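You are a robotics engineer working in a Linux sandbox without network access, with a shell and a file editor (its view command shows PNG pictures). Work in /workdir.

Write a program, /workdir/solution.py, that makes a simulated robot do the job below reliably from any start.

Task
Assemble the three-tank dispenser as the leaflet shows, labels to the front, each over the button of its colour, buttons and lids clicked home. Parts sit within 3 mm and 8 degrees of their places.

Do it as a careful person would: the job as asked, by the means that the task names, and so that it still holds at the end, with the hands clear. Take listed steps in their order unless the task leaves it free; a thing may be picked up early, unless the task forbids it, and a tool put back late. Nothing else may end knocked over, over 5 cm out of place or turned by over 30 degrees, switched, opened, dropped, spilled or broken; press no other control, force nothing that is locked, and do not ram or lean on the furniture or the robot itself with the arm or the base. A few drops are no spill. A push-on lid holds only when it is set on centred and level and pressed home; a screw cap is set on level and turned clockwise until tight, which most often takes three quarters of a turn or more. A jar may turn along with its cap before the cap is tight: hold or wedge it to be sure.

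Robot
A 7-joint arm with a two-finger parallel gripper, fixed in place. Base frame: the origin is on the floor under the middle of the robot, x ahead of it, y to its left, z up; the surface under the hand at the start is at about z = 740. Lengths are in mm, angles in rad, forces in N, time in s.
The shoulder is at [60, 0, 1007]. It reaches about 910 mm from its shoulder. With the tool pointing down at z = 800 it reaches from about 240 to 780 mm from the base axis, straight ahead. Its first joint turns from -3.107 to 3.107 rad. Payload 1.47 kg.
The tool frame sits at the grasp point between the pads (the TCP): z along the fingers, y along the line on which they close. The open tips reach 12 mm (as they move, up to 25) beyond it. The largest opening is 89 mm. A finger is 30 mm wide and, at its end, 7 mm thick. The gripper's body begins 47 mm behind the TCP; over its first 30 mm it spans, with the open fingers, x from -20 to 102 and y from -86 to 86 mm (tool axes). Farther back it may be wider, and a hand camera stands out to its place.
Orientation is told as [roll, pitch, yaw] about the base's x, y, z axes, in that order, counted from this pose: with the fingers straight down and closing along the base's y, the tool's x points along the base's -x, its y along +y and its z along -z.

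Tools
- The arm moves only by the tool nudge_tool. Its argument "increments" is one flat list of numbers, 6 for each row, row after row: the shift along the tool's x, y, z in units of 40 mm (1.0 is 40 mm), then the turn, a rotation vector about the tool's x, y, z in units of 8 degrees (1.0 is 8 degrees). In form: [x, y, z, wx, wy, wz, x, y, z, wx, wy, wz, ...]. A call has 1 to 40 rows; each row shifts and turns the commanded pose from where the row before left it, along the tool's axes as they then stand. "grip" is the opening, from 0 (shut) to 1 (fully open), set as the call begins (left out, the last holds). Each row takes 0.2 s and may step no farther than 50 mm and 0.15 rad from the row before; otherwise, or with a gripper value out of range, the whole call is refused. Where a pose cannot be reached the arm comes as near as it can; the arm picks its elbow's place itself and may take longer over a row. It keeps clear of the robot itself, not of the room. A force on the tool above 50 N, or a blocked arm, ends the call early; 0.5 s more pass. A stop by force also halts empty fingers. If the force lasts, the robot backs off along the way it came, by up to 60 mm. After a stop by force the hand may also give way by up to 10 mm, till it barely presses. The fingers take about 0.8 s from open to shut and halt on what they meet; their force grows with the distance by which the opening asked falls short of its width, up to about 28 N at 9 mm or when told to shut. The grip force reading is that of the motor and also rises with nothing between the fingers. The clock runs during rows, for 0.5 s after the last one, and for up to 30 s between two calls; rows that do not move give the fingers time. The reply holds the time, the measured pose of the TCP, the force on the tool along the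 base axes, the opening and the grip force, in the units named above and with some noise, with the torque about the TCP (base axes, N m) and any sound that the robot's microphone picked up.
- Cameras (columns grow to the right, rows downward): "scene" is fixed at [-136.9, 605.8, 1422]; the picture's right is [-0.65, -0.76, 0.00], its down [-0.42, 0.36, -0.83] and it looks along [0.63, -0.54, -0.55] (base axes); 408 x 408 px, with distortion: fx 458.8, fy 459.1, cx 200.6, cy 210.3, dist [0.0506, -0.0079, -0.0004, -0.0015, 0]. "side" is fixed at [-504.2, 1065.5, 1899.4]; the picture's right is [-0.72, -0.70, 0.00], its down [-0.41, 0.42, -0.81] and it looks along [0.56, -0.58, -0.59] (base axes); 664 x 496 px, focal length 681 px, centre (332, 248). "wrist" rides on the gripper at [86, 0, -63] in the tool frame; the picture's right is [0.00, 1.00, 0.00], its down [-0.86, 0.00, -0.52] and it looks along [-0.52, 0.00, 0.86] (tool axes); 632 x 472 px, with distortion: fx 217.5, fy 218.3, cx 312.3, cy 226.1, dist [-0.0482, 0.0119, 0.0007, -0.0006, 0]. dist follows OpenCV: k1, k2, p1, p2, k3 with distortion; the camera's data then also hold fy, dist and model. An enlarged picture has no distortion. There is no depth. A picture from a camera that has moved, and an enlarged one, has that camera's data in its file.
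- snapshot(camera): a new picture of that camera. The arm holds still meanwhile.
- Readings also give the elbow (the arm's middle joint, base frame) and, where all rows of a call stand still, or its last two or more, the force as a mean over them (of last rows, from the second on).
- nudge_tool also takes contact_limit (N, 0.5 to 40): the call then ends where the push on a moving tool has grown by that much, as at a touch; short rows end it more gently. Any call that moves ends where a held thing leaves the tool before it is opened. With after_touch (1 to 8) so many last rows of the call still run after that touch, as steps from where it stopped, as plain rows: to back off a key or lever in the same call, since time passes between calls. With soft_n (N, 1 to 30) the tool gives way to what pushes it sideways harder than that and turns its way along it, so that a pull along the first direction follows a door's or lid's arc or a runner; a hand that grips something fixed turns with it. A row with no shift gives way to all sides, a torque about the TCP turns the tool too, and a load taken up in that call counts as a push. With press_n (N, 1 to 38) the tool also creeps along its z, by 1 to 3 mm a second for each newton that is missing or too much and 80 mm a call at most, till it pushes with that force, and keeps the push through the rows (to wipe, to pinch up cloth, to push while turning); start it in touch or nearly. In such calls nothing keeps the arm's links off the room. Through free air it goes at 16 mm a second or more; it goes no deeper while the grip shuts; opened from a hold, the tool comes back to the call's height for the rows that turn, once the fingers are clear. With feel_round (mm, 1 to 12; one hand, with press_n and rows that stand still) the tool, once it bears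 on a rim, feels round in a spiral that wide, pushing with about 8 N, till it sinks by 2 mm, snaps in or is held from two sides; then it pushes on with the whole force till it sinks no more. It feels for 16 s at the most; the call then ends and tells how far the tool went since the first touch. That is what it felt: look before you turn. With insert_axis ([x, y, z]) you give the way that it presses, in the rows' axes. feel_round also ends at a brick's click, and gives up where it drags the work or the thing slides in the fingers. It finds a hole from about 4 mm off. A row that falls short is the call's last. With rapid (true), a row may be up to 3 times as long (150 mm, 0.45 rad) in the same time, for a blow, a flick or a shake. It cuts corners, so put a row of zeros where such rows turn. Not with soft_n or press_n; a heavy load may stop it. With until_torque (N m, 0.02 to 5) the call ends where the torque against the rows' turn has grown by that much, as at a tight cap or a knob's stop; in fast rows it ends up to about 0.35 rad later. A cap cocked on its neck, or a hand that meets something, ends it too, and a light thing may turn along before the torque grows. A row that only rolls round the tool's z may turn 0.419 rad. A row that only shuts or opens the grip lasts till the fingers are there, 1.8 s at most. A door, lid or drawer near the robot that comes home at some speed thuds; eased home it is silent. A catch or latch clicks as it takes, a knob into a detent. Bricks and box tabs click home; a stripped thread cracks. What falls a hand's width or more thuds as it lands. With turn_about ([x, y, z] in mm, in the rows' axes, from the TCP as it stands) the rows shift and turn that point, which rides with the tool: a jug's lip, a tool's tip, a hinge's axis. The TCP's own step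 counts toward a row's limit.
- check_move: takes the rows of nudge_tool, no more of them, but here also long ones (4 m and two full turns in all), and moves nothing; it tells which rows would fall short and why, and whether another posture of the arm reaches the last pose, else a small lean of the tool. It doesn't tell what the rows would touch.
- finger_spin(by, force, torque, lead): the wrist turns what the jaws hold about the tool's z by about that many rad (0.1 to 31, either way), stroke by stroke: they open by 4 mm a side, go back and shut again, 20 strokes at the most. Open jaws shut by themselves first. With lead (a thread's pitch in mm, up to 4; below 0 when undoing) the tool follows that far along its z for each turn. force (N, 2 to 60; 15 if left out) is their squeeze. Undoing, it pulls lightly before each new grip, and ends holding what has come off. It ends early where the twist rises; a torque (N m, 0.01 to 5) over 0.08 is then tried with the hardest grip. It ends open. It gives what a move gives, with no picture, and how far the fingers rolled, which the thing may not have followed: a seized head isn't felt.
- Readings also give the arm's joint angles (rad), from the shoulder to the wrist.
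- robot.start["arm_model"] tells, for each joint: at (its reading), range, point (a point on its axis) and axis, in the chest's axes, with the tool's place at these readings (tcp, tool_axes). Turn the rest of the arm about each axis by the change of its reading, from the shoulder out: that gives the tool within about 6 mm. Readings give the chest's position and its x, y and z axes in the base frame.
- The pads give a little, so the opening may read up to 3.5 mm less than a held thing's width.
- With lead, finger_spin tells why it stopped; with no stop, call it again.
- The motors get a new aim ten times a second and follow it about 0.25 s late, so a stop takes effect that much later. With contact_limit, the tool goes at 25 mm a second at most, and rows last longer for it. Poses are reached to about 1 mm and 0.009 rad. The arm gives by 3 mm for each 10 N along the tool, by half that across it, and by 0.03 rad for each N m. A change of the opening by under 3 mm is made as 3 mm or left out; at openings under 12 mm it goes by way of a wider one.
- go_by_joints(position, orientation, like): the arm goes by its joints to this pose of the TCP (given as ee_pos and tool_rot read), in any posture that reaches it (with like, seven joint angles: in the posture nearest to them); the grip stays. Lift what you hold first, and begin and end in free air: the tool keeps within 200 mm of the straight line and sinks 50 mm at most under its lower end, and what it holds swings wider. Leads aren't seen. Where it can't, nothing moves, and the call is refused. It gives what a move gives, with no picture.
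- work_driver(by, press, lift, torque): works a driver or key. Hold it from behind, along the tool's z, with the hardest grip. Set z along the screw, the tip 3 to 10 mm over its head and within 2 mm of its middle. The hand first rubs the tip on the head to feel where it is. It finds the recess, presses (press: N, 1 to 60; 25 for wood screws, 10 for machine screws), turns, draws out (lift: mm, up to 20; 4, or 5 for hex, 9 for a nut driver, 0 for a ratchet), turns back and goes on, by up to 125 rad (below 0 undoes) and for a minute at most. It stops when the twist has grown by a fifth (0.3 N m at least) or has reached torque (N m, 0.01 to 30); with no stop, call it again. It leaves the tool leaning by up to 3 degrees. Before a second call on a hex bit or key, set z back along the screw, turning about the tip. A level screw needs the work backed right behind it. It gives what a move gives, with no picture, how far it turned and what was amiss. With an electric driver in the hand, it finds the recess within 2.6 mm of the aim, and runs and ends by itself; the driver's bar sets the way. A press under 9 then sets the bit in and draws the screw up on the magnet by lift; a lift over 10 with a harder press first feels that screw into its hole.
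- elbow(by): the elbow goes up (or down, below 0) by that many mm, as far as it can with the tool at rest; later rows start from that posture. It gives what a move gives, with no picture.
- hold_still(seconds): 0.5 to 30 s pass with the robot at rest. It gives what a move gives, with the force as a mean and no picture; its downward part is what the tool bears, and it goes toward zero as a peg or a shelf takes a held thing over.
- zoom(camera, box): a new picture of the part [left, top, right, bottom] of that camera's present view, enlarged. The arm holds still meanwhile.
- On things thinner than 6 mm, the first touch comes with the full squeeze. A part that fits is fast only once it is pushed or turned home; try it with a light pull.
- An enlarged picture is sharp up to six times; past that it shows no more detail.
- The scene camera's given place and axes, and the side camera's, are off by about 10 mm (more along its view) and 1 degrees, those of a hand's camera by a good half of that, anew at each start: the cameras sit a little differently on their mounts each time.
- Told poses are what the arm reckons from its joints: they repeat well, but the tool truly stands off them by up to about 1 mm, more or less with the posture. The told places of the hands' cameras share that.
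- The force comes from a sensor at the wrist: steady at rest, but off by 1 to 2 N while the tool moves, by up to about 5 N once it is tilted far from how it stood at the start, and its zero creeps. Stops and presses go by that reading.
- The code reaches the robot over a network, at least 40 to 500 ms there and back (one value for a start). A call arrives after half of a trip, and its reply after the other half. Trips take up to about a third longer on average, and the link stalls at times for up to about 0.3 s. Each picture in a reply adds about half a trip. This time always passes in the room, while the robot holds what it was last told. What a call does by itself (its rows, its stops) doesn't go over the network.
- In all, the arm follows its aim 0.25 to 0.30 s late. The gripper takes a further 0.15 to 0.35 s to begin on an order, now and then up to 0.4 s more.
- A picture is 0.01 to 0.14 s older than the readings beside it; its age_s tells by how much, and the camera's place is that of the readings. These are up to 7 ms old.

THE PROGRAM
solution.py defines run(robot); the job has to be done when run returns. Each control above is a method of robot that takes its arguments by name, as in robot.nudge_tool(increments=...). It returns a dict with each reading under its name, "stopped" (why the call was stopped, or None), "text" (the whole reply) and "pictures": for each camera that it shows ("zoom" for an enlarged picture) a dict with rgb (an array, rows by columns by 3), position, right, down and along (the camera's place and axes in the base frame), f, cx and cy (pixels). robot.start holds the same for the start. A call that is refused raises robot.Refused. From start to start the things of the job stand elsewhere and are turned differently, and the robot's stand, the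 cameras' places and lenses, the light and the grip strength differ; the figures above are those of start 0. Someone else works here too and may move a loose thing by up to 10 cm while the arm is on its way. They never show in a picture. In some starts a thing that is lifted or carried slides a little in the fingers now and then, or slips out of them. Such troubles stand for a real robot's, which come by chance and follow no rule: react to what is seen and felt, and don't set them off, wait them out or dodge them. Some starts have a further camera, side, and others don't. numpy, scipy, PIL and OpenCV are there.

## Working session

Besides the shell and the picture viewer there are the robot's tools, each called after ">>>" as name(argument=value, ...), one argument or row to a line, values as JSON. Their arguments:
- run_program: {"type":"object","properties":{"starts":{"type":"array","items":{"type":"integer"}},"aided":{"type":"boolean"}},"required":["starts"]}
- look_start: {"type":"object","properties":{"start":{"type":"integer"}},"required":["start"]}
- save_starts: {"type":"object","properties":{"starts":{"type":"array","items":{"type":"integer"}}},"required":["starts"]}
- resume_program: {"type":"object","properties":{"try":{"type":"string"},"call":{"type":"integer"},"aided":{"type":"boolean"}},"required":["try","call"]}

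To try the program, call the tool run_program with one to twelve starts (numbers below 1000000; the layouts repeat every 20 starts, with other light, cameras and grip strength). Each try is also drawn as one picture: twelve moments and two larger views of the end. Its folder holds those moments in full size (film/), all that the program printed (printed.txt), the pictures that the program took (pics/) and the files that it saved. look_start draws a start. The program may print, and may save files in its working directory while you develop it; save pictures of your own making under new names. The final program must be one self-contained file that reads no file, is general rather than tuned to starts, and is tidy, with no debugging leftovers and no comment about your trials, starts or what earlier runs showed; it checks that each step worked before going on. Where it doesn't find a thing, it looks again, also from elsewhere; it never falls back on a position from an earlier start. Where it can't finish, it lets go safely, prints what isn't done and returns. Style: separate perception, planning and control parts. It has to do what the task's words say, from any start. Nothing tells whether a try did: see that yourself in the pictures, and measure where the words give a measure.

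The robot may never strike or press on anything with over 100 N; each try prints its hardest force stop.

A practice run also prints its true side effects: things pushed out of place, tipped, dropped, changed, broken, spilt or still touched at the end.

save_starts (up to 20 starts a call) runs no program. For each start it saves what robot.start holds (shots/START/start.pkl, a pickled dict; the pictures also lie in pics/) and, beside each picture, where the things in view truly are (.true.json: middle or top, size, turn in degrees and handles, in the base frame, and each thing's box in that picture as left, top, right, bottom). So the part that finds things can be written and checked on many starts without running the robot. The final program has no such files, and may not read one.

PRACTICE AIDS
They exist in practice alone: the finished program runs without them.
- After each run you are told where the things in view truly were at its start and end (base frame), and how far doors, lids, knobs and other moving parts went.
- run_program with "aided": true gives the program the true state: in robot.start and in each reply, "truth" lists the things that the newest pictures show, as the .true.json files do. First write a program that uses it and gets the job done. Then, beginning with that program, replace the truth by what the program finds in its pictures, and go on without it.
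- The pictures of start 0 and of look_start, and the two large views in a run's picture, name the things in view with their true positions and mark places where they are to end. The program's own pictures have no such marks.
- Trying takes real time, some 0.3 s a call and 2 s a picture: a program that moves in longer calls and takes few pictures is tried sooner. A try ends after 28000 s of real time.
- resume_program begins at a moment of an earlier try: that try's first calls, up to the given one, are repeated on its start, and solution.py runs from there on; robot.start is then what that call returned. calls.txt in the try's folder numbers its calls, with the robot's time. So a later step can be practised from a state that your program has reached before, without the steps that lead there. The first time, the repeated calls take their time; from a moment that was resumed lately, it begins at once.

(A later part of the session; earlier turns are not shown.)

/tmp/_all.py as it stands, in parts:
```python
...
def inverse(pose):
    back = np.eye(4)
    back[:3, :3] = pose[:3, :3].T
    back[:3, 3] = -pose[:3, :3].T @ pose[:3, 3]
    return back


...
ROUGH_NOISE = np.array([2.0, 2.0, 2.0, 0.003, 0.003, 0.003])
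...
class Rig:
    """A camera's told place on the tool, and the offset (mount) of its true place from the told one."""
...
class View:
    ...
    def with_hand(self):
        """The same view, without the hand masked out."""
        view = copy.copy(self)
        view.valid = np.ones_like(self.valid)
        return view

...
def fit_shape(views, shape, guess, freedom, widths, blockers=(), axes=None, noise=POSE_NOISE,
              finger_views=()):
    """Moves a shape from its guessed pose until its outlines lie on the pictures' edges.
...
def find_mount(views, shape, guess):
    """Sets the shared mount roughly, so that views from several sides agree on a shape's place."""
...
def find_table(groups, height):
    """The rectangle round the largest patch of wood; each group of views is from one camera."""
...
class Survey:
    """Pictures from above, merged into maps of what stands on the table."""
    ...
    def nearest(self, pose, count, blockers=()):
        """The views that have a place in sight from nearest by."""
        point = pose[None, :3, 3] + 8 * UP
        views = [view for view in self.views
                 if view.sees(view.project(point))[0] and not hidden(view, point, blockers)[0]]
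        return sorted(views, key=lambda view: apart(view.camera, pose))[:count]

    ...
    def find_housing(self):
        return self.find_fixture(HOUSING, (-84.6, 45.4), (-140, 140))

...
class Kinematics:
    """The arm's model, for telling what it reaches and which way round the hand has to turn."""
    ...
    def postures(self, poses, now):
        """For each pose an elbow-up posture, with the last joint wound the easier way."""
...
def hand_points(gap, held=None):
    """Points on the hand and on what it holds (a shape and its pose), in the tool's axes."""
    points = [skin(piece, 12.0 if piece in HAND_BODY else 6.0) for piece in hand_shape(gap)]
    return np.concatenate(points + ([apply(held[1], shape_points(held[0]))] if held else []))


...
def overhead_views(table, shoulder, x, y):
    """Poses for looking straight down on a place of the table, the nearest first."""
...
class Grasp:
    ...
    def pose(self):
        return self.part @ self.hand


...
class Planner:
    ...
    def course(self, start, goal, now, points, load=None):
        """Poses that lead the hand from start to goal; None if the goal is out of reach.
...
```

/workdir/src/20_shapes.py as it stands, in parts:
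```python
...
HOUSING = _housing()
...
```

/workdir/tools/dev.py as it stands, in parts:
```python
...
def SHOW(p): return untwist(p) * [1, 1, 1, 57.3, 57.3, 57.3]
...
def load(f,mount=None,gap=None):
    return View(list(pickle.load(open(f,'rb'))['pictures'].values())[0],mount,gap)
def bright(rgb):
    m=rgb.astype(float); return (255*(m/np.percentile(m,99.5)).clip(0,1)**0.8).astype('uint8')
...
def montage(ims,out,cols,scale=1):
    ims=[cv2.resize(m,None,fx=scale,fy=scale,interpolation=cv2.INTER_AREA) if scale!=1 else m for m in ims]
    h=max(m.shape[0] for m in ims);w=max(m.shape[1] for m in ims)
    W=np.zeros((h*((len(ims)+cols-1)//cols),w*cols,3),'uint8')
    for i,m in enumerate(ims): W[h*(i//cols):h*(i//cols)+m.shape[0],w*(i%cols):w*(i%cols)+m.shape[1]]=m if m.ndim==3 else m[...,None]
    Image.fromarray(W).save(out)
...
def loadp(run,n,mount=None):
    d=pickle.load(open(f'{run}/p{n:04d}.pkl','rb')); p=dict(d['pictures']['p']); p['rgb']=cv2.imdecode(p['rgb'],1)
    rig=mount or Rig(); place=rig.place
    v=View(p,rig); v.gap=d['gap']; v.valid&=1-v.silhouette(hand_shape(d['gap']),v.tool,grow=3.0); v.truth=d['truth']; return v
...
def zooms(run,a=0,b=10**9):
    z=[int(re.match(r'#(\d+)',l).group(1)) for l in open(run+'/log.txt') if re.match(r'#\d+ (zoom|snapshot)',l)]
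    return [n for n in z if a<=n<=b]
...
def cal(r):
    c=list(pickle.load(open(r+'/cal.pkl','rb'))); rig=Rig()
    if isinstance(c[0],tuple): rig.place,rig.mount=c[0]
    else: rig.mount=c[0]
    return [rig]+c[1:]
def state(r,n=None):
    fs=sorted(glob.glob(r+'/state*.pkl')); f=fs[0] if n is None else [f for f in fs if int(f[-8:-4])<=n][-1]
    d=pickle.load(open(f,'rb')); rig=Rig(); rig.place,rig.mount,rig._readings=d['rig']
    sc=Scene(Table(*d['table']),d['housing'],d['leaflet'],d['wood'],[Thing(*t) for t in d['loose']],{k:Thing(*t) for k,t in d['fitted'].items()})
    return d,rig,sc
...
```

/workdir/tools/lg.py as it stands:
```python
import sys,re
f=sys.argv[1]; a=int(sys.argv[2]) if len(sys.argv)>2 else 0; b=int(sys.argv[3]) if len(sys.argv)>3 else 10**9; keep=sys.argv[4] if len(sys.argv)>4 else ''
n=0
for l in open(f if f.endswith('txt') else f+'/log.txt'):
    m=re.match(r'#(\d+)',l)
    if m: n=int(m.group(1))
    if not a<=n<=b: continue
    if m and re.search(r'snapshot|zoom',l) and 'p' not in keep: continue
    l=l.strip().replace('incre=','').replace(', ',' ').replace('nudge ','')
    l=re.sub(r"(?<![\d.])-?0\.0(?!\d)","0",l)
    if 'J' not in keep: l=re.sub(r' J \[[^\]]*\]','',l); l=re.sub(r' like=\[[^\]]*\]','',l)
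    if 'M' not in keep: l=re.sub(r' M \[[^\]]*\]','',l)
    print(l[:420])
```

```bash
cd /workdir; cat > tools/sum.py <<'E'
import re,sys
for r in sys.argv[1:]:
    L=open(r+'/log.txt').read().split('\n'); n=0; out=[]; step=''; last=''
    for l in L:
        m=re.match(r'#(\d+)',l); n=int(m[1]) if m else n
        if l.startswith('====='): step=l[6:]
        l=re.sub(r' stops so far.*| \(the readings.*|; the commanded.*','',l)
        if re.search(r'REFUSED|^TROUBLE|NOWAY|^  gone|CRASH|Error|heard:thud|passed its|SLID|^INJECT|^ASIDE|on ledges',l):
            t=(l if not m else l[-70:])[:110]
            if l.startswith('ASIDE'): t=l[:l.index('[')]
            if 'SLID' in l: t='SLID '+l[7:100]
            if 'NOWAY' in l and 'NOWAY' in last: out[-1]+='+'
            else: out.append(f'  {n} {step}|{t}')
            last=l
    print('##',r,L[-2][:60],'calls',n,'swings',sum('go_by' in l for l in L),'surveys',sum(l.startswith('SURVEY') for l in L))
    for o in out[:24]: print(o)
    if len(out)>24: print('  ...',len(out))
E
sed -i 's/    print(l\[:420\])/    l=re.sub(r" stops so far.*","",l); print(l[:300])/' tools/lg.py
python3 tools/sum.py runs/021_start7; grep -v '^#' runs/021_start7/log.txt | sed -n '/===== button 2/,/===== valve 0/p' | grep -v "SURVEY\|hole\|  tank" | cut -c1-190 | head -70
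```

```text
## runs/021_start7 END real 1652 cpu 242 calls 1165 swings 22 surveys 8
  65 tray 1|ASIDE valve 0 
  93 tray 1|SLID 0.24 220 [-3.95  0.04 -1.78  0.42  1.78 -0.16] | slid 0.66 235 [ -6.35   0.   -10.16  -0.18  
  188 button 2|TROUBLE button 2 stopped in row 15: the held thing left the tool
  239 button 2|SLID 0.19 54 [ 0.26  0.02 -1.19 -0.   -0.66  0.  ] | slid 0.5 69 [  4.83   0.47   4.67  -0.29 -16.
  266 button 2|TROUBLE button 2 the button is not in its place
  317 button 2|  on ledges []
  369 button 2|  on ledges []
  418 button 2|  on ledges []
  418 button 2|  on ledges []
  431 button 2|ASIDE tray 0 
  438 button 2|TROUBLE button 2 the tray has to go back in first
  490 tray 1|  on ledges [('button', 0, [113.0, 376.0, 745.0], 0.79)]
  505 tray 1|ASIDE button 0 
  646 valve 2|SLID 0.73 98 [-1.76 -0.09 -0.3  -0.02 -0.18  0.  ] | slid 0.89 94 [-0.95 -0.11 -1.93  0.   -0.05 -
  706 ring 1|TROUBLE ring 1 the ring is no longer where it was
  710 ring 1|  NOWAY [  74.69  486.78 1095.77] True+++
  754 ring 1|stopped in row 23: the force on the tool passed its limit at 68 N (the
  754 ring 1|TROUBLE ring 1 stopped in row 23: the force on the tool passed its limit at 68 N
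  1126 tank 2|TROUBLE tank 2 stopped in row 3: the held thing left the tool
  1149 tank 2|TROUBLE tank 2 stopped in row 3: the held thing left the tool
===== button 2
PICK button 0 [478.9   60.15 739.94] cost 0.05 gap 40 [473.36  55.87 767.8    0.    -0.    37.73]
  seen (0.99, 1.0, 0.07, 0.3) [-0.22  0.16 -0.    0.   -0.   -0.27]
  seen (0.99, 1.0, -0.15, 0.32) [ 0.26 -0.22 -0.    0.   -0.   -0.1 ]
  gripped 0.97 70 [-0.1   0.08 -0.12 -0.06  0.11  0.21]
TROUBLE button 2 stopped in row 15: the held thing left the tool; the commanded pose is now the measured one
===== button 2
PICK button 0 [447.76  65.24 739.94] cost 0.33 gap 40 [440.96  63.59 767.8   -0.    -0.    13.64]
  seen (0.99, 1.0, 0.02, 0.29) [-0.46 -0.27  0.   -0.   -0.   -0.12]
  seen (0.99, 1.0, -0.04, 0.32) [ 0.62 -0.02  0.   -0.   -0.   -0.11]
  gripped 0.96 70 [ 0.53  0.03  0.6   0.23 -0.    0.86]
  hold 0.19 54 [ 0.26  0.02 -1.19 -0.   -0.66  0.  ] | slid 0.5 69 [  4.83   0.47   4.67  -0.29 -16.53   0.15] SLID
  seat 0.9 144 [ 1.13 -0.04  0.16  0.    0.    0.02]
  felt [-1.2  -1.26 -0.93]
  driven: short -5.6 force 5.3 clicks 0 side [-3.7  -4.26 -0.63]
  driven: short -7.0 force -0.1 clicks 0 side [-5.3  -4.56  0.16]
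  seat 0.83 418 [ 0.67 -0.24 -0.12  0.   -0.   -0.05]
  placed button (0.46, 1.0, -0.1, 0.02) 82 [-1.23 -0.48 -0.44 -0.35 -0.13  0.32] False
  seat 0.91 428 [ 0.3  -0.07  0.33 -0.    0.   -0.04]
  placed button (0.35, 1.0, -0.11, 0.03) 79 [ 0.88 -0.47 -0.09 -0.54 -0.1  -0.28] False
  seat 0.86 342 [ 0.41  0.46 -0.12  0.   -0.   -0.04]
  placed button (0.3, 1.0, -0.81, 0.01) 80 [-1.79 -0.55  0.36  0.36 -0.1   0.1 ] False
TROUBLE button 2 the button is not in its place
===== button 2
  on ledges []
  on ledges []
  on ledges []
  on ledges []
PICK tray 0 [449.36 300.87 744.94] cost 1.42 gap 28 [401.76 253.21 774.75   3.14  -7.58  44.96]
  seen (0.84, 1.0, 0.34, 0.01) [ 0.36  0.08 -0.    0.   -0.    0.01]
  seen (0.82, 1.0, 0.39, 0.01) [ 0.48  0.15  0.   -0.   -0.    0.27]
  gripped 0.63 214 [ 0.53  0.42  0.16 -0.11 -0.09  0.56]
ASIDE tray 0 [147.36 442.01 739.94] [ 85.98 470.93 769.7   -1.66  -7.8  -25.6 ]
  hold 0.82 217 [-1.24 -0.57  0.14  0.08  0.06 -0.28] | slid 0.82 217 [-1.26 -0.57  0.14  0.08  0.06 -0.28] 
TROUBLE button 2 the tray has to go back in first
===== tray 1
  on ledges [('button', 0, [113.0, 376.0, 745.0], 0.79)]
PICK button 0 [113.33 376.38 744.68] cost 1.25 gap 40 [ 114.94  382.84  772.61    3.08   -2.61 -117.44]
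  seen (0.96, 1.0, -0.1, 0.3) [ 0.12  0.16  0.   -0.   -0.    2.76]
  seen (0.97, 1.0, -0.17, 0.29) [ 0.59  0.35  0.   -0.   -0.    1.11]
  gripped 0.64 69 [ 1.4  -1.16  0.01 -0.03  0.05 -0.39]
ASIDE button 0 [ 83.92 611.79 739.94] [ 77.18 606.61 767.78   0.05  -0.04  45.33]
  hold 0.95 72 [-0.96  0.47  1.22 -0.05 -1.42  0.09] | slid 0.94 73 [-0.92  0.42  1.26 -0.04 -1.82  0.08] 
PICK tray 0 [148.21 442.61 739.94] cost 0.52 gap 28 [ 89.41 470.32 767.9    0.     0.   -25.23]
  seen (0.89, 1.0, 0.55, 0.01) [-0.63 -0.15  0.   -0.    0.   -0.2 ]
  seen (0.84, 1.0, 0.39, 0.01) [ 0.09 -0.04 -0.   -0.    0.    0.04]
  gripped 0.73 215 [ 0.53 -0.49  0.37 -0.11 -0.23 -0.2 ]
  hold 0.77 209 [-0.22  0.62  0.63  0.09 -0.12  0.22] | slid 0.77 209 [-0.22  0.62  0.66  0.08 -0.14  0.23] 
  seat 0.73 20 [-0.47  0.1  -0.11  0.    0.   -0.  ]
  lowered [-3.41 -3.23  0.1 ]
  felt [ 0.21  0.03 -0.2 ]
  driven: short -0.2 force 8.4 clicks 0 side [-0.49  0.23 -1.3 ]
  seat 0.85 480 [ 0.38  0.17 -0.06  0.   -0.   -0.09]
  placed tray (0.89, 1.0, 0.22, 0.01) 272 [-0.16 -0.4   0.37  0.17  0.12  0.14] True
===== button 2
PICK button 0 [ 83.92 611.79 739.94] cost 0.65 gap 40 [ 78.96 606.85 767.8    0.     0.    44.94]
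  seen (0.99, 1.0, 0.43, 0.33) [ 0.01  0.53  0.   -0.   -0.    0.36]
  seen (0.99, 1.0, 0.14, 0.35) [ 0.17  0.06  0.   -0.   -0.   -0.21]
  gripped 0.94 70 [ 0.7  -0.28  0.41  0.29 -0.12  0.49]
  hold 0.99 54 [-0.22  0.1   0.27 -0.   -0.54  0.01] | slid 0.99 54 [-0.22  0.1   0.31 -0.   -0.85  0.01] 
  seat 0.93 184 [0.3  0.19 0.15 0.   0.   0.01]
  felt [1.08 1.01 0.25]
  driven: short -0.1 force 18.8 clicks 1 side [-0.32  0.11  0.05]
  seat 0.85 415 [ 0.19 -0.14 -0.25  0.   -0.    0.03]
  placed button (0.98, 1.0, 0.2, 0.34) 82 [-0.59 -0.09  0.48  0.01 -0.11 -0.04] True
===== valve 0
===== button 2
  seat 0.89 382 [ 0.72  0.24  0.08  0.   -0.    0.  ]
  placed button (0.97, 1.0, 0.19, 0.34) 82 [-0.82 -0.07  0.68 -0.09  0.13 -0.13] True
===== tank 0
```

```bash
cd /workdir; python3 tools/lg.py runs/021_start7 730 760 J | grep -v "SURVEY\|hole\|  tank" | cut -c1-250
```

```text
#731 [-2.9 216.1 -1.7 0 0 0 11] -> 1401.9 [534.5 25.7 1096.1] [-0.1 30.9 -135.1] F [-0.3 0.4 1.8] gap 88.9 0 J [1.05 -0.57 -0.94 2.14 -0.14 0.93 -0.63]
#735 [0 217.0 0 0 0 0 11] -> 1406.5 [688.0 -127.9 1096.2] [-0.1 30.9 -135.1] F [-0.2 0.5 2.2] gap 88.9 0.1 J [1.99 -0.67 -1.92 1.33 -0.22 1.18 -0.87]
#739 [342.5 -495.1 134.6 18.5 -31.0 -66.8 29] -> 1414.8 [261.7 434.5 1033.2] [0.2 0 -65.2] F [-0.4 0.6 1.7] gap 88.9 0.1 J [2.14 0 -1.0 1.85 0 1.29 -0.86]
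#740 go_by posit=[262.45 434.01 1033.45] orien=[0 0 -1.13] like=[1.13 0 0 1.85 0 1.29 -0.87] -> 1417.1 [261.8 434.3 1033.1] [0.2 0 -65.2] F [-0.4 0.5 1.7] gap 88.9 0.1 J [2.14 0 -1.0 1.85 0 1.29 -0.86]
#742 [-61.5 331.5 -61.0 -18.5 31.0 66.8 18] -> 1422.1 [595.6 263.0 1095.5] [-0.1 31.1 -135.1] F [-0.2 0.6 2.1] gap 88.9 0.1 J [1.69 0.12 -1.35 1.83 0.46 0.83 -0.65]
#746 [0 -160.0 0 0 0 0 9] -> 1426.3 [482.4 376.6 1095.9] [0 31.1 -135.1] F [0 0.6 2.2] gap 88.9 0.1 J [1.76 -0.18 -0.98 1.99 -0.19 0.72 0.07]
#750 [0 -190.0 0 0 0 0 10] -> 1430.7 [347.7 510.9 1096.2] [0 31.1 -135.1] F [-0.2 0.7 2.0] gap 88.9 0 J [1.82 -0.02 -0.71 1.89 -0.26 0.76 0.46]
tank 0 0.4536085146523247
tank 0 1.584542738972807
tank 0 -1.0150602234564832
PICK ring 0 [537.97 430.48 739.94] cost 1.22 gap 46 [538.19 429.66 768.68  14.64 -11.25 104.17]
#754 [97.5 27.1 234.6 -15.2 -47.0 115.7 23] -> 1454.8 [536.2 427.2 898.8] [0.1 -16.1 105.1] F [-0.2 0.7 1.7] gap 88.9 0.1 J [1.2 0.7 -0.77 1.47 0.82 1.17 1.54] stopped in row 23: the force on the tool passed its limit at 68 N (the
TROUBLE ring 1 stopped in row 23: the force on the tool passed its limit at 68 N (the readings are from after the stop); the commanded pose is now the measured one
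#755 [0 0 0 0 0 0 2] -> 1456.0 [536.2 427.1 899.6] [0.1 -16.1 105.1] F [-0.27 0.67 1.71] gap 88.9 0 J [1.2 0.7 -0.77 1.47 0.82 1.17 1.54] 
#756 [0 0 0 0 0 0 1] grip=1.0 -> 1457.1 [536.2 427.1 899.6] [0.1 -16.1 105.1] F [-0.27 0.67 1.71] gap 88.9 0.1 J [1.2 0.7 -0.77 1.47 0.82 1.17 1.54] 
===== ring 1
#757 [0 0 0 0 0 0 1] grip=1.0 -> 1458.2 [536.2 427.1 899.6] [0.1 -16.1 105.1] F [-0.27 0.67 1.74] gap 88.9 0.2 J [1.2 0.7 -0.77 1.47 0.82 1.17 1.54] 
#759 [-302.6 91.2 -234.0 15.2 47.1 -115.5 23] -> 1465.2 [76.5 488.0 1098.6] [0.1 30.8 -134.9] F [-0.1 0.7 2.1] gap 88.9 0 J [2.32 -0.28 -0.53 2.04 -0.66 1.11 1.23] 
```

```bash
cd /workdir; grep -c "passed its limit" runs/*/log.txt | grep -v ":0"; cat > /tmp/a.py <<'E'
exec(open('/workdir/tools/dev.py').read())
for r in sorted(glob.glob('runs/01[3-9]_*')+glob.glob('runs/021_start7')):
    if not os.path.exists(r+'/cal.pkl'): continue
    rig0,H,L=cal(r)[:3]; z=zooms(r)
    lines=open(r+'/log.txt').read().split('\n')
    n_t=[int(re.match(r'#(\d+)',l)[1]) for l in lines if 'conta=5.0' in l][0]
    z=[n for n in z if n<n_t]
    rig=Rig(); rig.place=rig0.place
    V=[loadp(r,n,rig) for n in z]; over=V[:16]
    t=find_table([over],740.); S=Survey(over,t); h=S.find_housing(); h=find_mount(S.nearest(h,3),HOUSING,h)
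    views=S.nearest(h,3)+V[16:]; fingers=[v.with_hand() for v in over[:12]]
    rough=find_mount(views,HOUSING,h)
    f=fit_shape(views,HOUSING,rough,(5,5,3,0,0,0.03),(3,2,2,1.5,1),noise=ROUGH_NOISE,finger_views=fingers)
    g=fit_shape(views,HOUSING,f.pose,(5,5,3,0,0,0.01),(2,1.5,1,1,.7,.7,.5),finger_views=fingers)
    print(r,len(V),'touch',round(H[2,3],2),'rough',round(f.pose[2,3],2),'fine',round(g.pose[2,3],2),'sd',g.spread[2].round(2),'dxy',(g.pose-H)[:2,3],'dmount',SHOW(inverse(rig0.mount)@rig.mount)[:3])
E
python3 /tmp/a.py
```

```text
runs/016_start0/log.txt:2
runs/021_start0/log.txt:1
runs/021_start7/log.txt:2Traceback (most recent call last):
  File "/tmp/a.py", line 6, in <module>
    n_t=[int(re.match(r'#(\d+)',l)[1]) for l in lines if 'conta=5.0' in l][0]
        ~~~~~~~~~~~~~~~~~~~~~~~~~~~~~~~~~~~~~~~~~~~~~~~~~~~~~~~~~~~~~~~~~~^^^
IndexError: list index out of range
```

```bash
cd /workdir; grep "passed its limit" runs/016_start0/log.txt | cut -c1-330; sed -i "s/    n_t=\[int(re.match(r'#(\\\\d+)',l)\[1\]) for l in lines if 'conta=5.0' in l\]\[0\]/    n_t=[int(re.match(r'#(\\\\d+)',l)[1]) for l in lines if 'conta' in l and l[0]=='#']\n    if not n_t: continue\n    n_t=n_t[0]/" /tmp/a.py; python3 /tmp/a.py
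```

```text
#29 nudge incre=[0.0, 0.0, 0.0, 0.0, 0.0, 90.0, 16] -> 69.2 [666.5, -370.7, 936.0] [4.4, 2.5, -131.7] F [0.5, 3.8, 1.3] M [-0.34, 0.01, -0.04] gap 0.5 0.0 J [-0.92, 1.42, 1.95, 0.68, -1.77, 1.84, -1.08] stopped in row 11: the force on the tool passed its limit at 68 N (the stops so far:1, the hardest at 68 N
>> T stopped in row 11: the force on the tool passed its limit at 68 N (the readings are from after the stop); the commanded pose is now the measured one
runs/013_start1 20 touch 740.04 rough 739.61 fine 739.8 sd 0.27 dxy [-0.03  0.06] dmount [-0.23 -0.77  0.2 ]
runs/013_start12 20 touch 740.74 rough 739.5 fine 740.09 sd 0.26 dxy [-0.07  0.14] dmount [ 0.3  -1.16  0.52]
runs/013_start7 20 touch 739.94 rough 739.64 fine 739.51 sd 0.25 dxy [-0.09 -0.07] dmount [ 0.12 -1.03  0.33]
runs/013_start9 20 touch 739.84 rough 738.75 fine 738.78 sd 0.25 dxy [0.02 0.01] dmount [ 0.43 -1.39  0.96]
runs/014_start0 20 touch 740.34 rough 739.59 fine 739.73 sd 0.25 dxy [ 0.03 -0.03] dmount [-0.27 -0.91  0.54]
runs/015_start1 20 touch 739.94 rough 739.32 fine 739.43 sd 0.27 dxy [0.04 0.02] dmount [0.03 0.08 0.34]
runs/015_start2 19 touch 739.94 rough 739.5 fine 739.4 sd 0.28 dxy [0.03 0.01] dmount [0.01 0.07 0.23]
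runs/015_start3 20 touch 739.44 rough 739.94 fine 739.28 sd 0.27 dxy [0.01 0.01] dmount [0.03 0.01 0.1 ]
runs/015_start4 20 touch 739.94 rough 739.07 fine 739.33 sd 0.26 dxy [0.01 0.03] dmount [-0.05 -0.12  0.33]
runs/015_start5 20 touch 740.04 rough 738.0 fine 738.06 sd 0.26 dxy [ 0.11 -0.05] dmount [ 0.01 -0.06  1.3 ]
runs/015_start6 19 touch 740.44 rough 738.6 fine 740.44 sd 0.29 dxy [-0.03 -0.  ] dmount [-0.02  0.   -0.  ]
runs/017_start0 18 touch 740.54 rough 738.97 fine 739.8 sd 0.26 dxy [-0.04 -0.  ] dmount [-0.03  0.06  0.33]
runs/017_start5 17 touch 739.84 rough 738.56 fine 739.12 sd 0.3 dxy [-0.05  0.01] dmount [-0.    0.1   0.37]
runs/018_start0 20 touch 740.64 rough 740.0 fine 739.96 sd 0.25 dxy [0.01 0.  ] dmount [-0.01 -0.02  0.39]
runs/018_start2 20 touch 739.94 rough 739.08 fine 739.51 sd 0.26 dxy [0.01 0.02] dmount [ 0.03 -0.02  0.24]
runs/018_start5 20 touch 740.04 rough 738.98 fine 739.27 sd 0.26 dxy [0.1  0.01] dmount [-0.03  0.12  0.48]
runs/019_start2 20 touch 739.94 rough 739.0 fine 739.16 sd 0.26 dxy [0.04 0.02] dmount [ 0.   -0.05  0.46]
runs/019_start7 20 touch 740.14 rough 739.8 fine 739.82 sd 0.25 dxy [0.   0.02] dmount [-0.02  0.03  0.15]
runs/021_start7 20 touch 739.94 rough 739.68 fine 739.62 sd 0.25 dxy [0.01 0.04] dmount [-0.01 -0.01  0.14]
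```

```bash
cd /workdir; python3 - <<'E'
import json,glob,collections
z=collections.Counter()
for f in glob.glob('shots/*/pics/*scene*.true.json'):
    d=json.load(open(f)); d=d if isinstance(d,list) else d.get('things',d)
    for t in d:
        if 'foot_top_z' in t and 'tank' in t['name']: z[t['foot_top_z'][0]]+=1
print(z, len(glob.glob('shots/*')))
E
python3 tools/lg.py runs/021_start7 234 252 p | cut -c1-220; cat > /tmp/a.py <<'E'
exec(open('/workdir/tools/dev.py').read())
r='runs/021_start7'; rig=cal(r)[0]
z=zooms(r,234,240); z2=zooms(r,92,93)+zooms(r,645,646)
montage([bright(loadp(r,n,rig).rgb) for n in z+z2],'view/a.png',2,0.8); print(z,z2)
E
python3 /tmp/a.py
```

```text
Counter({740.0: 120}) 20
#234 [0 0 0 0 0 0 1] grip=0 -> 422.9 [440.6 62.6 767.2] [-0.2 0 13.5] F [-0.05 0.08 0.41] gap 26.0 28.0
#235 zoom [240 258 369 355] T pink push button [453.0 66.0 753.0] rel [-12.9 0.5 14.2] yaw -76.0 tilt 90
gripped 0.96 70 [ 0.53  0.03  0.6   0.23 -0.    0.86]
#237 [23.0 5.3 -17.4 0.2 0.5 273.8 40] -> 433.6 [453.2 137.5 784.6] [-0.2 -0.3 99.8] F [-0.1 0.1 0] gap 26.0 27.8
#238 [-63.7 5.0 -53.0 0 0.2 55.5 11] -> 436.6 [464.9 203.4 838.6] [-0.2 0 44.1] F [0.1 0.2 0.1] gap 26.0 28.4
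#239 zoom [220 255 386 379] T pink push button [473.0 211.0 807.0] rel [-11.1 -0.1 31.6] yaw -46.0 tilt 90
hold 0.19 54 [ 0.26  0.02 -1.19 -0.   -0.66  0.  ] | slid 0.5 69 [  4.83   0.47   4.67  -0.29 -16.53   0.15] SLID
seat 0.9 144 [ 1.13 -0.04  0.16  0.    0.    0.02]
#240 [-3.4 -0.6 1.6 0 16.5 0.1 3] -> 438.8 [468.0 204.5 836.1] [-0.2 16.5 44.0] F [0.4 0.3 0] gap 26.0 28.0
#241 [0 0 0 0 0 0 2] -> 440.1 [467.5 204.5 836.2] [-0.3 16.4 44.0] F [0.01 0.21 -0.1] gap 26.0 28.0
#242 [-6.7 0.1 -2.0 0 0 0 1] conta=6.0 -> 441.3 [472.8 209.6 836.1] [-0.3 16.4 44.0] F [0 0.2 0] gap 26.0 28.3
#243 [-0.2 0.4 -0.2 0 0.1 0 1] -> 442.4 [472.6 210.6 836.1] [-0.3 16.4 44.0] F [0.1 0.2 -0.1] gap 26.0 28.3
#244 [-20.1 0.3 -6.0 0 0 0 9] conta=5.0 -> 445.3 [485.8 223.6 837.2] [-0.1 16.5 44.0] F [-0.5 0.3 0.2] gap 26.0 27.9 stopped in row 9: the force on the tool changed by as much as was aske
felt [-1.2  -1.26 -0.93]
#245 [-2.9 0.1 -0.9 0 0 0 3] -> 446.8 [485.9 224.1 837.1] [0 16.8 44.2] F [-4.97 -2.93 2.41] gap 26.0 28.0
#246 [-2.7 0.3 -1.3 0 0 0 3] -> 448.3 [488.3 226.6 836.9] [0 16.9 44.2] F [-4.79 -2.42 2.13] gap 26.0 27.9
#247 [1.4 0.4 -0.2 0 0 0 3] -> 449.8 [488.3 226.6 836.9] [-0.1 16.8 44.0] F [-2.29 -1.51 -0.46] gap 26.0 28.0
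driven: short -5.6 force 5.3 clicks 0 side [-3.7  -4.26 -0.63]
#248 [0 0 0 0 0 0 1] grip=0.39 -> 451.3 [489.3 226.4 838.0] [-0.1 16.8 44.0] F [-0.88 -0.2 -0.26] gap 34.8 0
#249 [9.9 -0.1 -33.6 0 0 0 2] -> 452.6 [489.0 227.2 873.1] [-0.1 16.7 44.0] F [0 0.3 0] gap 34.8 0
#250 [0 0 0 0 0 0 1] grip=0 -> 454.3 [489.1 227.2 873.0] [-0.1 16.8 44.0] F [0 0.28 0.06] gap 0 22.1
#252 [45.4 -0.9 42.7 0 -16.5 -1.0 6] -> 456.7 [458.6 195.8 838.7] [0.2 0.1 45.2] F [-0.1 0.1 0.4] gap 0 22.5
[235, 239] [93, 646]
```

View /workdir/view/a.png

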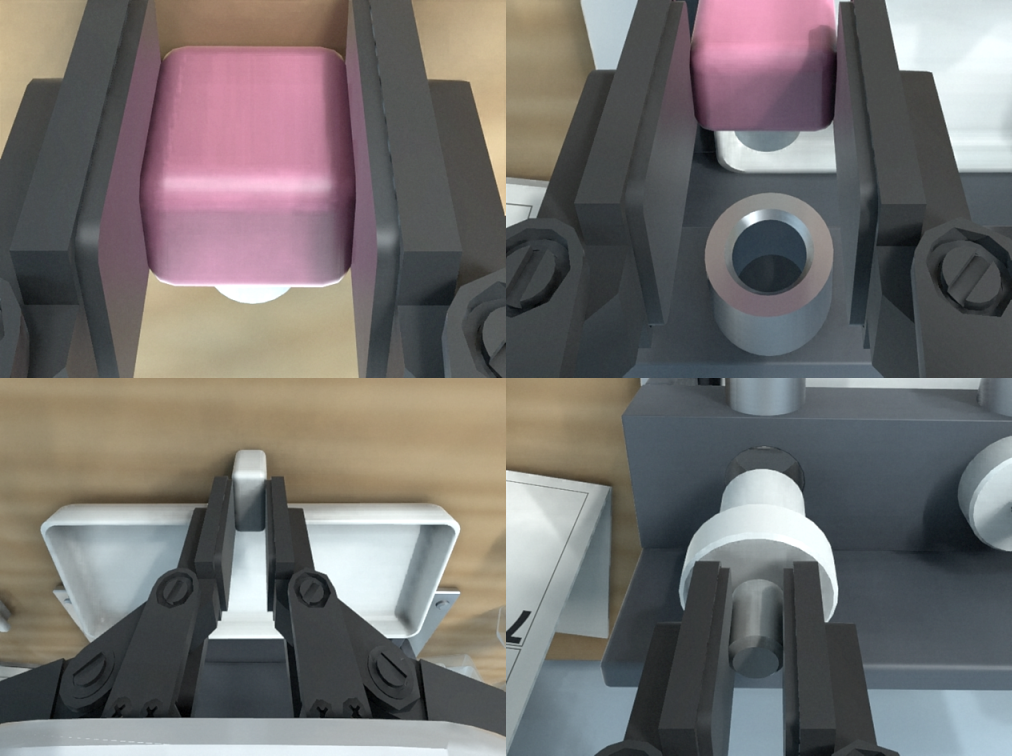

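```bash
cd /workdir; cat > tools/slides.py <<'E'
import re,sys,numpy as np
for r in sys.argv[1:]:
    last=None;g=None
    for l in open(r+'/log.txt'):
        m=re.match(r'#(\d+) zoom .* T (.*?) \[.*rel (\[.*?\]) yaw (\S+) tilt (\S+)',l)
        if m: last=(int(m[1]),m[2],np.array(eval(m[3])),float(m[5]))
        if l.startswith('  gripped'): g=last
        if l.startswith('  hold') and g and last[1]==g[1]:
            d=last[2]-g[2]
            if np.linalg.norm(d)>2.5 or abs(last[3]-g[3])>3 or 'SLID' in l: print(r[5:],last[0],g[1],'d',d.round(1),'tilt',g[3],last[3],l.strip()[:150])
E
python3 tools/slides.py runs/01[3-9]* runs/021*
```

```text
018_start5 363 seal ring d [-0.1  0.5 -3.3] tilt 0.0 0.0 hold 0.85 152 [ 1.01 -0.23  1.71  0.02 -1.05 -0.  ]
021_start7 93 drip tray d [6.8 0.  9.9] tilt 0.0 7.0 hold 0.24 220 [-3.95  0.04 -1.78  0.42  1.78 -0.16] | slid 0.66 235 [ -6.35   0.   -10.16  -0.18  -3.85  -0.05] SLID
021_start7 239 pink push button d [ 1.8 -0.6 17.4] tilt 90.0 90.0 hold 0.19 54 [ 0.26  0.02 -1.19 -0.   -0.66  0.  ] | slid 0.5 69 [  4.83   0.47   4.67  -0.29 -16.53   0.15] SLID
021_start7 646 valve d [ 0.2 -0.8  3.1] tilt 0.0 0.0 hold 0.73 98 [-1.76 -0.09 -0.3  -0.02 -0.18  0.  ] | slid 0.89 94 [-0.95 -0.11 -1.93  0.   -0.05 -0.  ] SLID
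021_start7 806 seal ring d [ 1.  -0.4 -4.5] tilt 0.0 0.0 hold 0.79 156 [ 0.82  0.05  2.99 -0.01 -1.17  0.  ] | slid 0.79 157 [ 0.55  0.05  3.23 -0.01 -0.94  0.  ]
```

```bash
cd /workdir; python3 tools/lg.py runs/021_start7 700 716 J | grep -v "SURVEY\|hole\|  tank" | cut -c1-200; cat > /tmp/a.py <<'E'
exec(open('/workdir/tools/dev.py').read())
r='runs/021_start7'; d,rig,sc=state(r,706); K=Kinematics(d['start']); P=Planner(K,sc)
start=d['aim'].copy(); print(K.shoulder, start[:3,3])
goal=overhead_views(sc.table,K.shoulder,sc.table.low[0]+140,sc.table.high[1]-190)[0]
l=[l for l in open(r+'/log.txt') if l.startswith('#709 ')][0]
start[:3,3]=eval(re.search(r'-> \S+ (\[.*?\])',l)[1]); ang=np.array(eval(re.search(r' J (\[.*?\])',l)[1]))
c=P.course(start,goal,ang,hand_points(88.8))
for p in [start]+c[:9]: print(p[:3,3], round(np.linalg.norm(p[:3,3]-270*p[:3,2]-K.shoulder)), K.postures([p],ang)[1])
print(sc.leaflet[:3,3])
E
python3 /tmp/a.py
```

```text
#700 [0 0 0 0 0 0 1] grip=0.52 -> 1356.9 [488.2 471.0 878.8] [-0.1 0.3 105.2] F [-0.18 0.64 1.57] gap 46.0 0 J [0.61 0.68 0.32 1.37 -0.23 1.13 2.26]
#702 [0 0 68.2 0 0 0 9] conta=6.0 -> 1361.0 [488.9 470.7 810.1] [-0.1 0.4 105.2] F [-0.2 0.8 1.6] gap 46.0 0.2 J [0.62 0.76 0.29 1.44 -0.25 0.98 2.28]
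seen (0.97 1.0 -0.9 0.02) [-0.31  0.58  0.   -0.   -0.   -0.  ]
#704 [0.3 0.6 0 0 0 0 1] -> 1362.8 [487.9 470.7 810.6] [-0.1 0.3 105.2] F [-0.3 0.6 1.6] gap 46.0 0.1 J [0.62 0.76 0.29 1.44 -0.25 0.98 2.28]
#705 [0 0 45.0 0 0 0 6] conta=6.0 -> 1365.5 [488.5 470.6 765.4] [-0.1 0.3 105.1] F [-0.2 0.7 1.6] gap 46.0 0.1 J [0.61 0.83 0.3 1.45 -0.29 0.9 2.31]
seen (0.03 0.1 -0.67 0.03) [-3.01  3.25  0.    0.   -0.    0.  ]
TROUBLE ring 1 the ring is no longer where it was
#707 [0 0 0 0 0 0 2] -> 1367.4 [488.3 470.6 765.5] [-0.1 0.3 105.1] F [-0.27 0.78 1.56] gap 46.0 0.1 J [0.61 0.83 0.3 1.45 -0.29 0.9 2.31]
#708 [0 0 0 0 0 0 1] grip=0.63 -> 1368.9 [488.3 470.4 764.6] [-0.1 0.3 105.1] F [-0.2 0.8 1.59] gap 56.1 0.1 J [0.61 0.83 0.3 1.45 -0.29 0.9 2.31]
#709 [0 0 -111.1 0 0 0 6] -> 1371.0 [487.7 470.1 876.4] [0.2 0.1 105.1] F [-0.2 0.6 1.4] gap 56.1 0 J [0.6 0.68 0.32 1.38 -0.22 1.12 2.26]
===== ring 1
#710 [0 0 0 0 0 0 1] grip=1.0 -> 1372.9 [482.6 468.4 869.9] [0.6 0.2 105.0] F [-5.26 -2.38 -1.1] gap 86.9 0.1 J [0.6 0.67 0.33 1.41 -0.22 1.11 2.27]
check would fall short: row 3 4 5 6 7 8 9 10 11 12 13 14 15 16 17 18 19 20 21 22 23 24 25 26 27 (row 3: the arm is stretched; short by 36.0 mm and 0 rad; another posture of the arm reaches the last po
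NOWAY [  74.69  486.78 1095.77] True
check would fall short: row 3 4 5 6 7 8 9 10 11 12 13 14 15 16 17 18 19 20 21 22 23 24 25 (row 3: the arm is stretched; short by 36.0 mm and 0 rad; another posture of the arm reaches the last pose)
NOWAY [ 262.4   434.08 1033.45] True
check would fall short: row 3 4 5 6 7 8 9 10 11 12 13 14 15 16 17 18 19 20 21 22 23 24 25 (row 3: the arm is stretched; short by 69.0 mm and 0 rad; another posture of the arm reaches the last pose)
NOWAY [ 148.69  470.65 1033.45] True
check would fall short: row 3 4 5 6 7 8 9 10 11 12 13 14 15 16 17 18 19 20 21 22 23 24 (row 3: the arm is stretched; short by 69.0 mm and 0 rad; another posture of the arm reaches the last pose)
NOWAY [ 399.    338.35 1033.45] True
#716 [-267.3 266.9 -156.9 0 0 -77.0 21] -> 1382.4 [28.9 477.5 1033.3] [0.1 0.1 -177.8] F [-0.2 0.6 1.7] gap 88.9 0.1 J [0.86 0 0.78 1.85 0 1.29 1.6]
[  60.     -0.09 1007.1 ] [488.44 470.35 765.49]
[487.7 470.1 876.4] 651 [0.]
[487.7  470.1  907.66] 658 [0.]
[487.7  470.1  938.91] 667 [0.]
[487.7  470.1  970.17] 677 [0.]
[ 487.7   470.1  1001.43] 688 [0.]
[ 487.7   470.1  1032.69] 701 [0.]
[ 487.7   470.1  1063.94] 715 [0.]
[ 487.7  470.1 1095.2] 730 [inf]
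[ 487.7   470.1  1126.46] 745 [inf]
[ 487.7   470.1  1157.72] 762 [inf]
[739.61  67.87 740.47]
```

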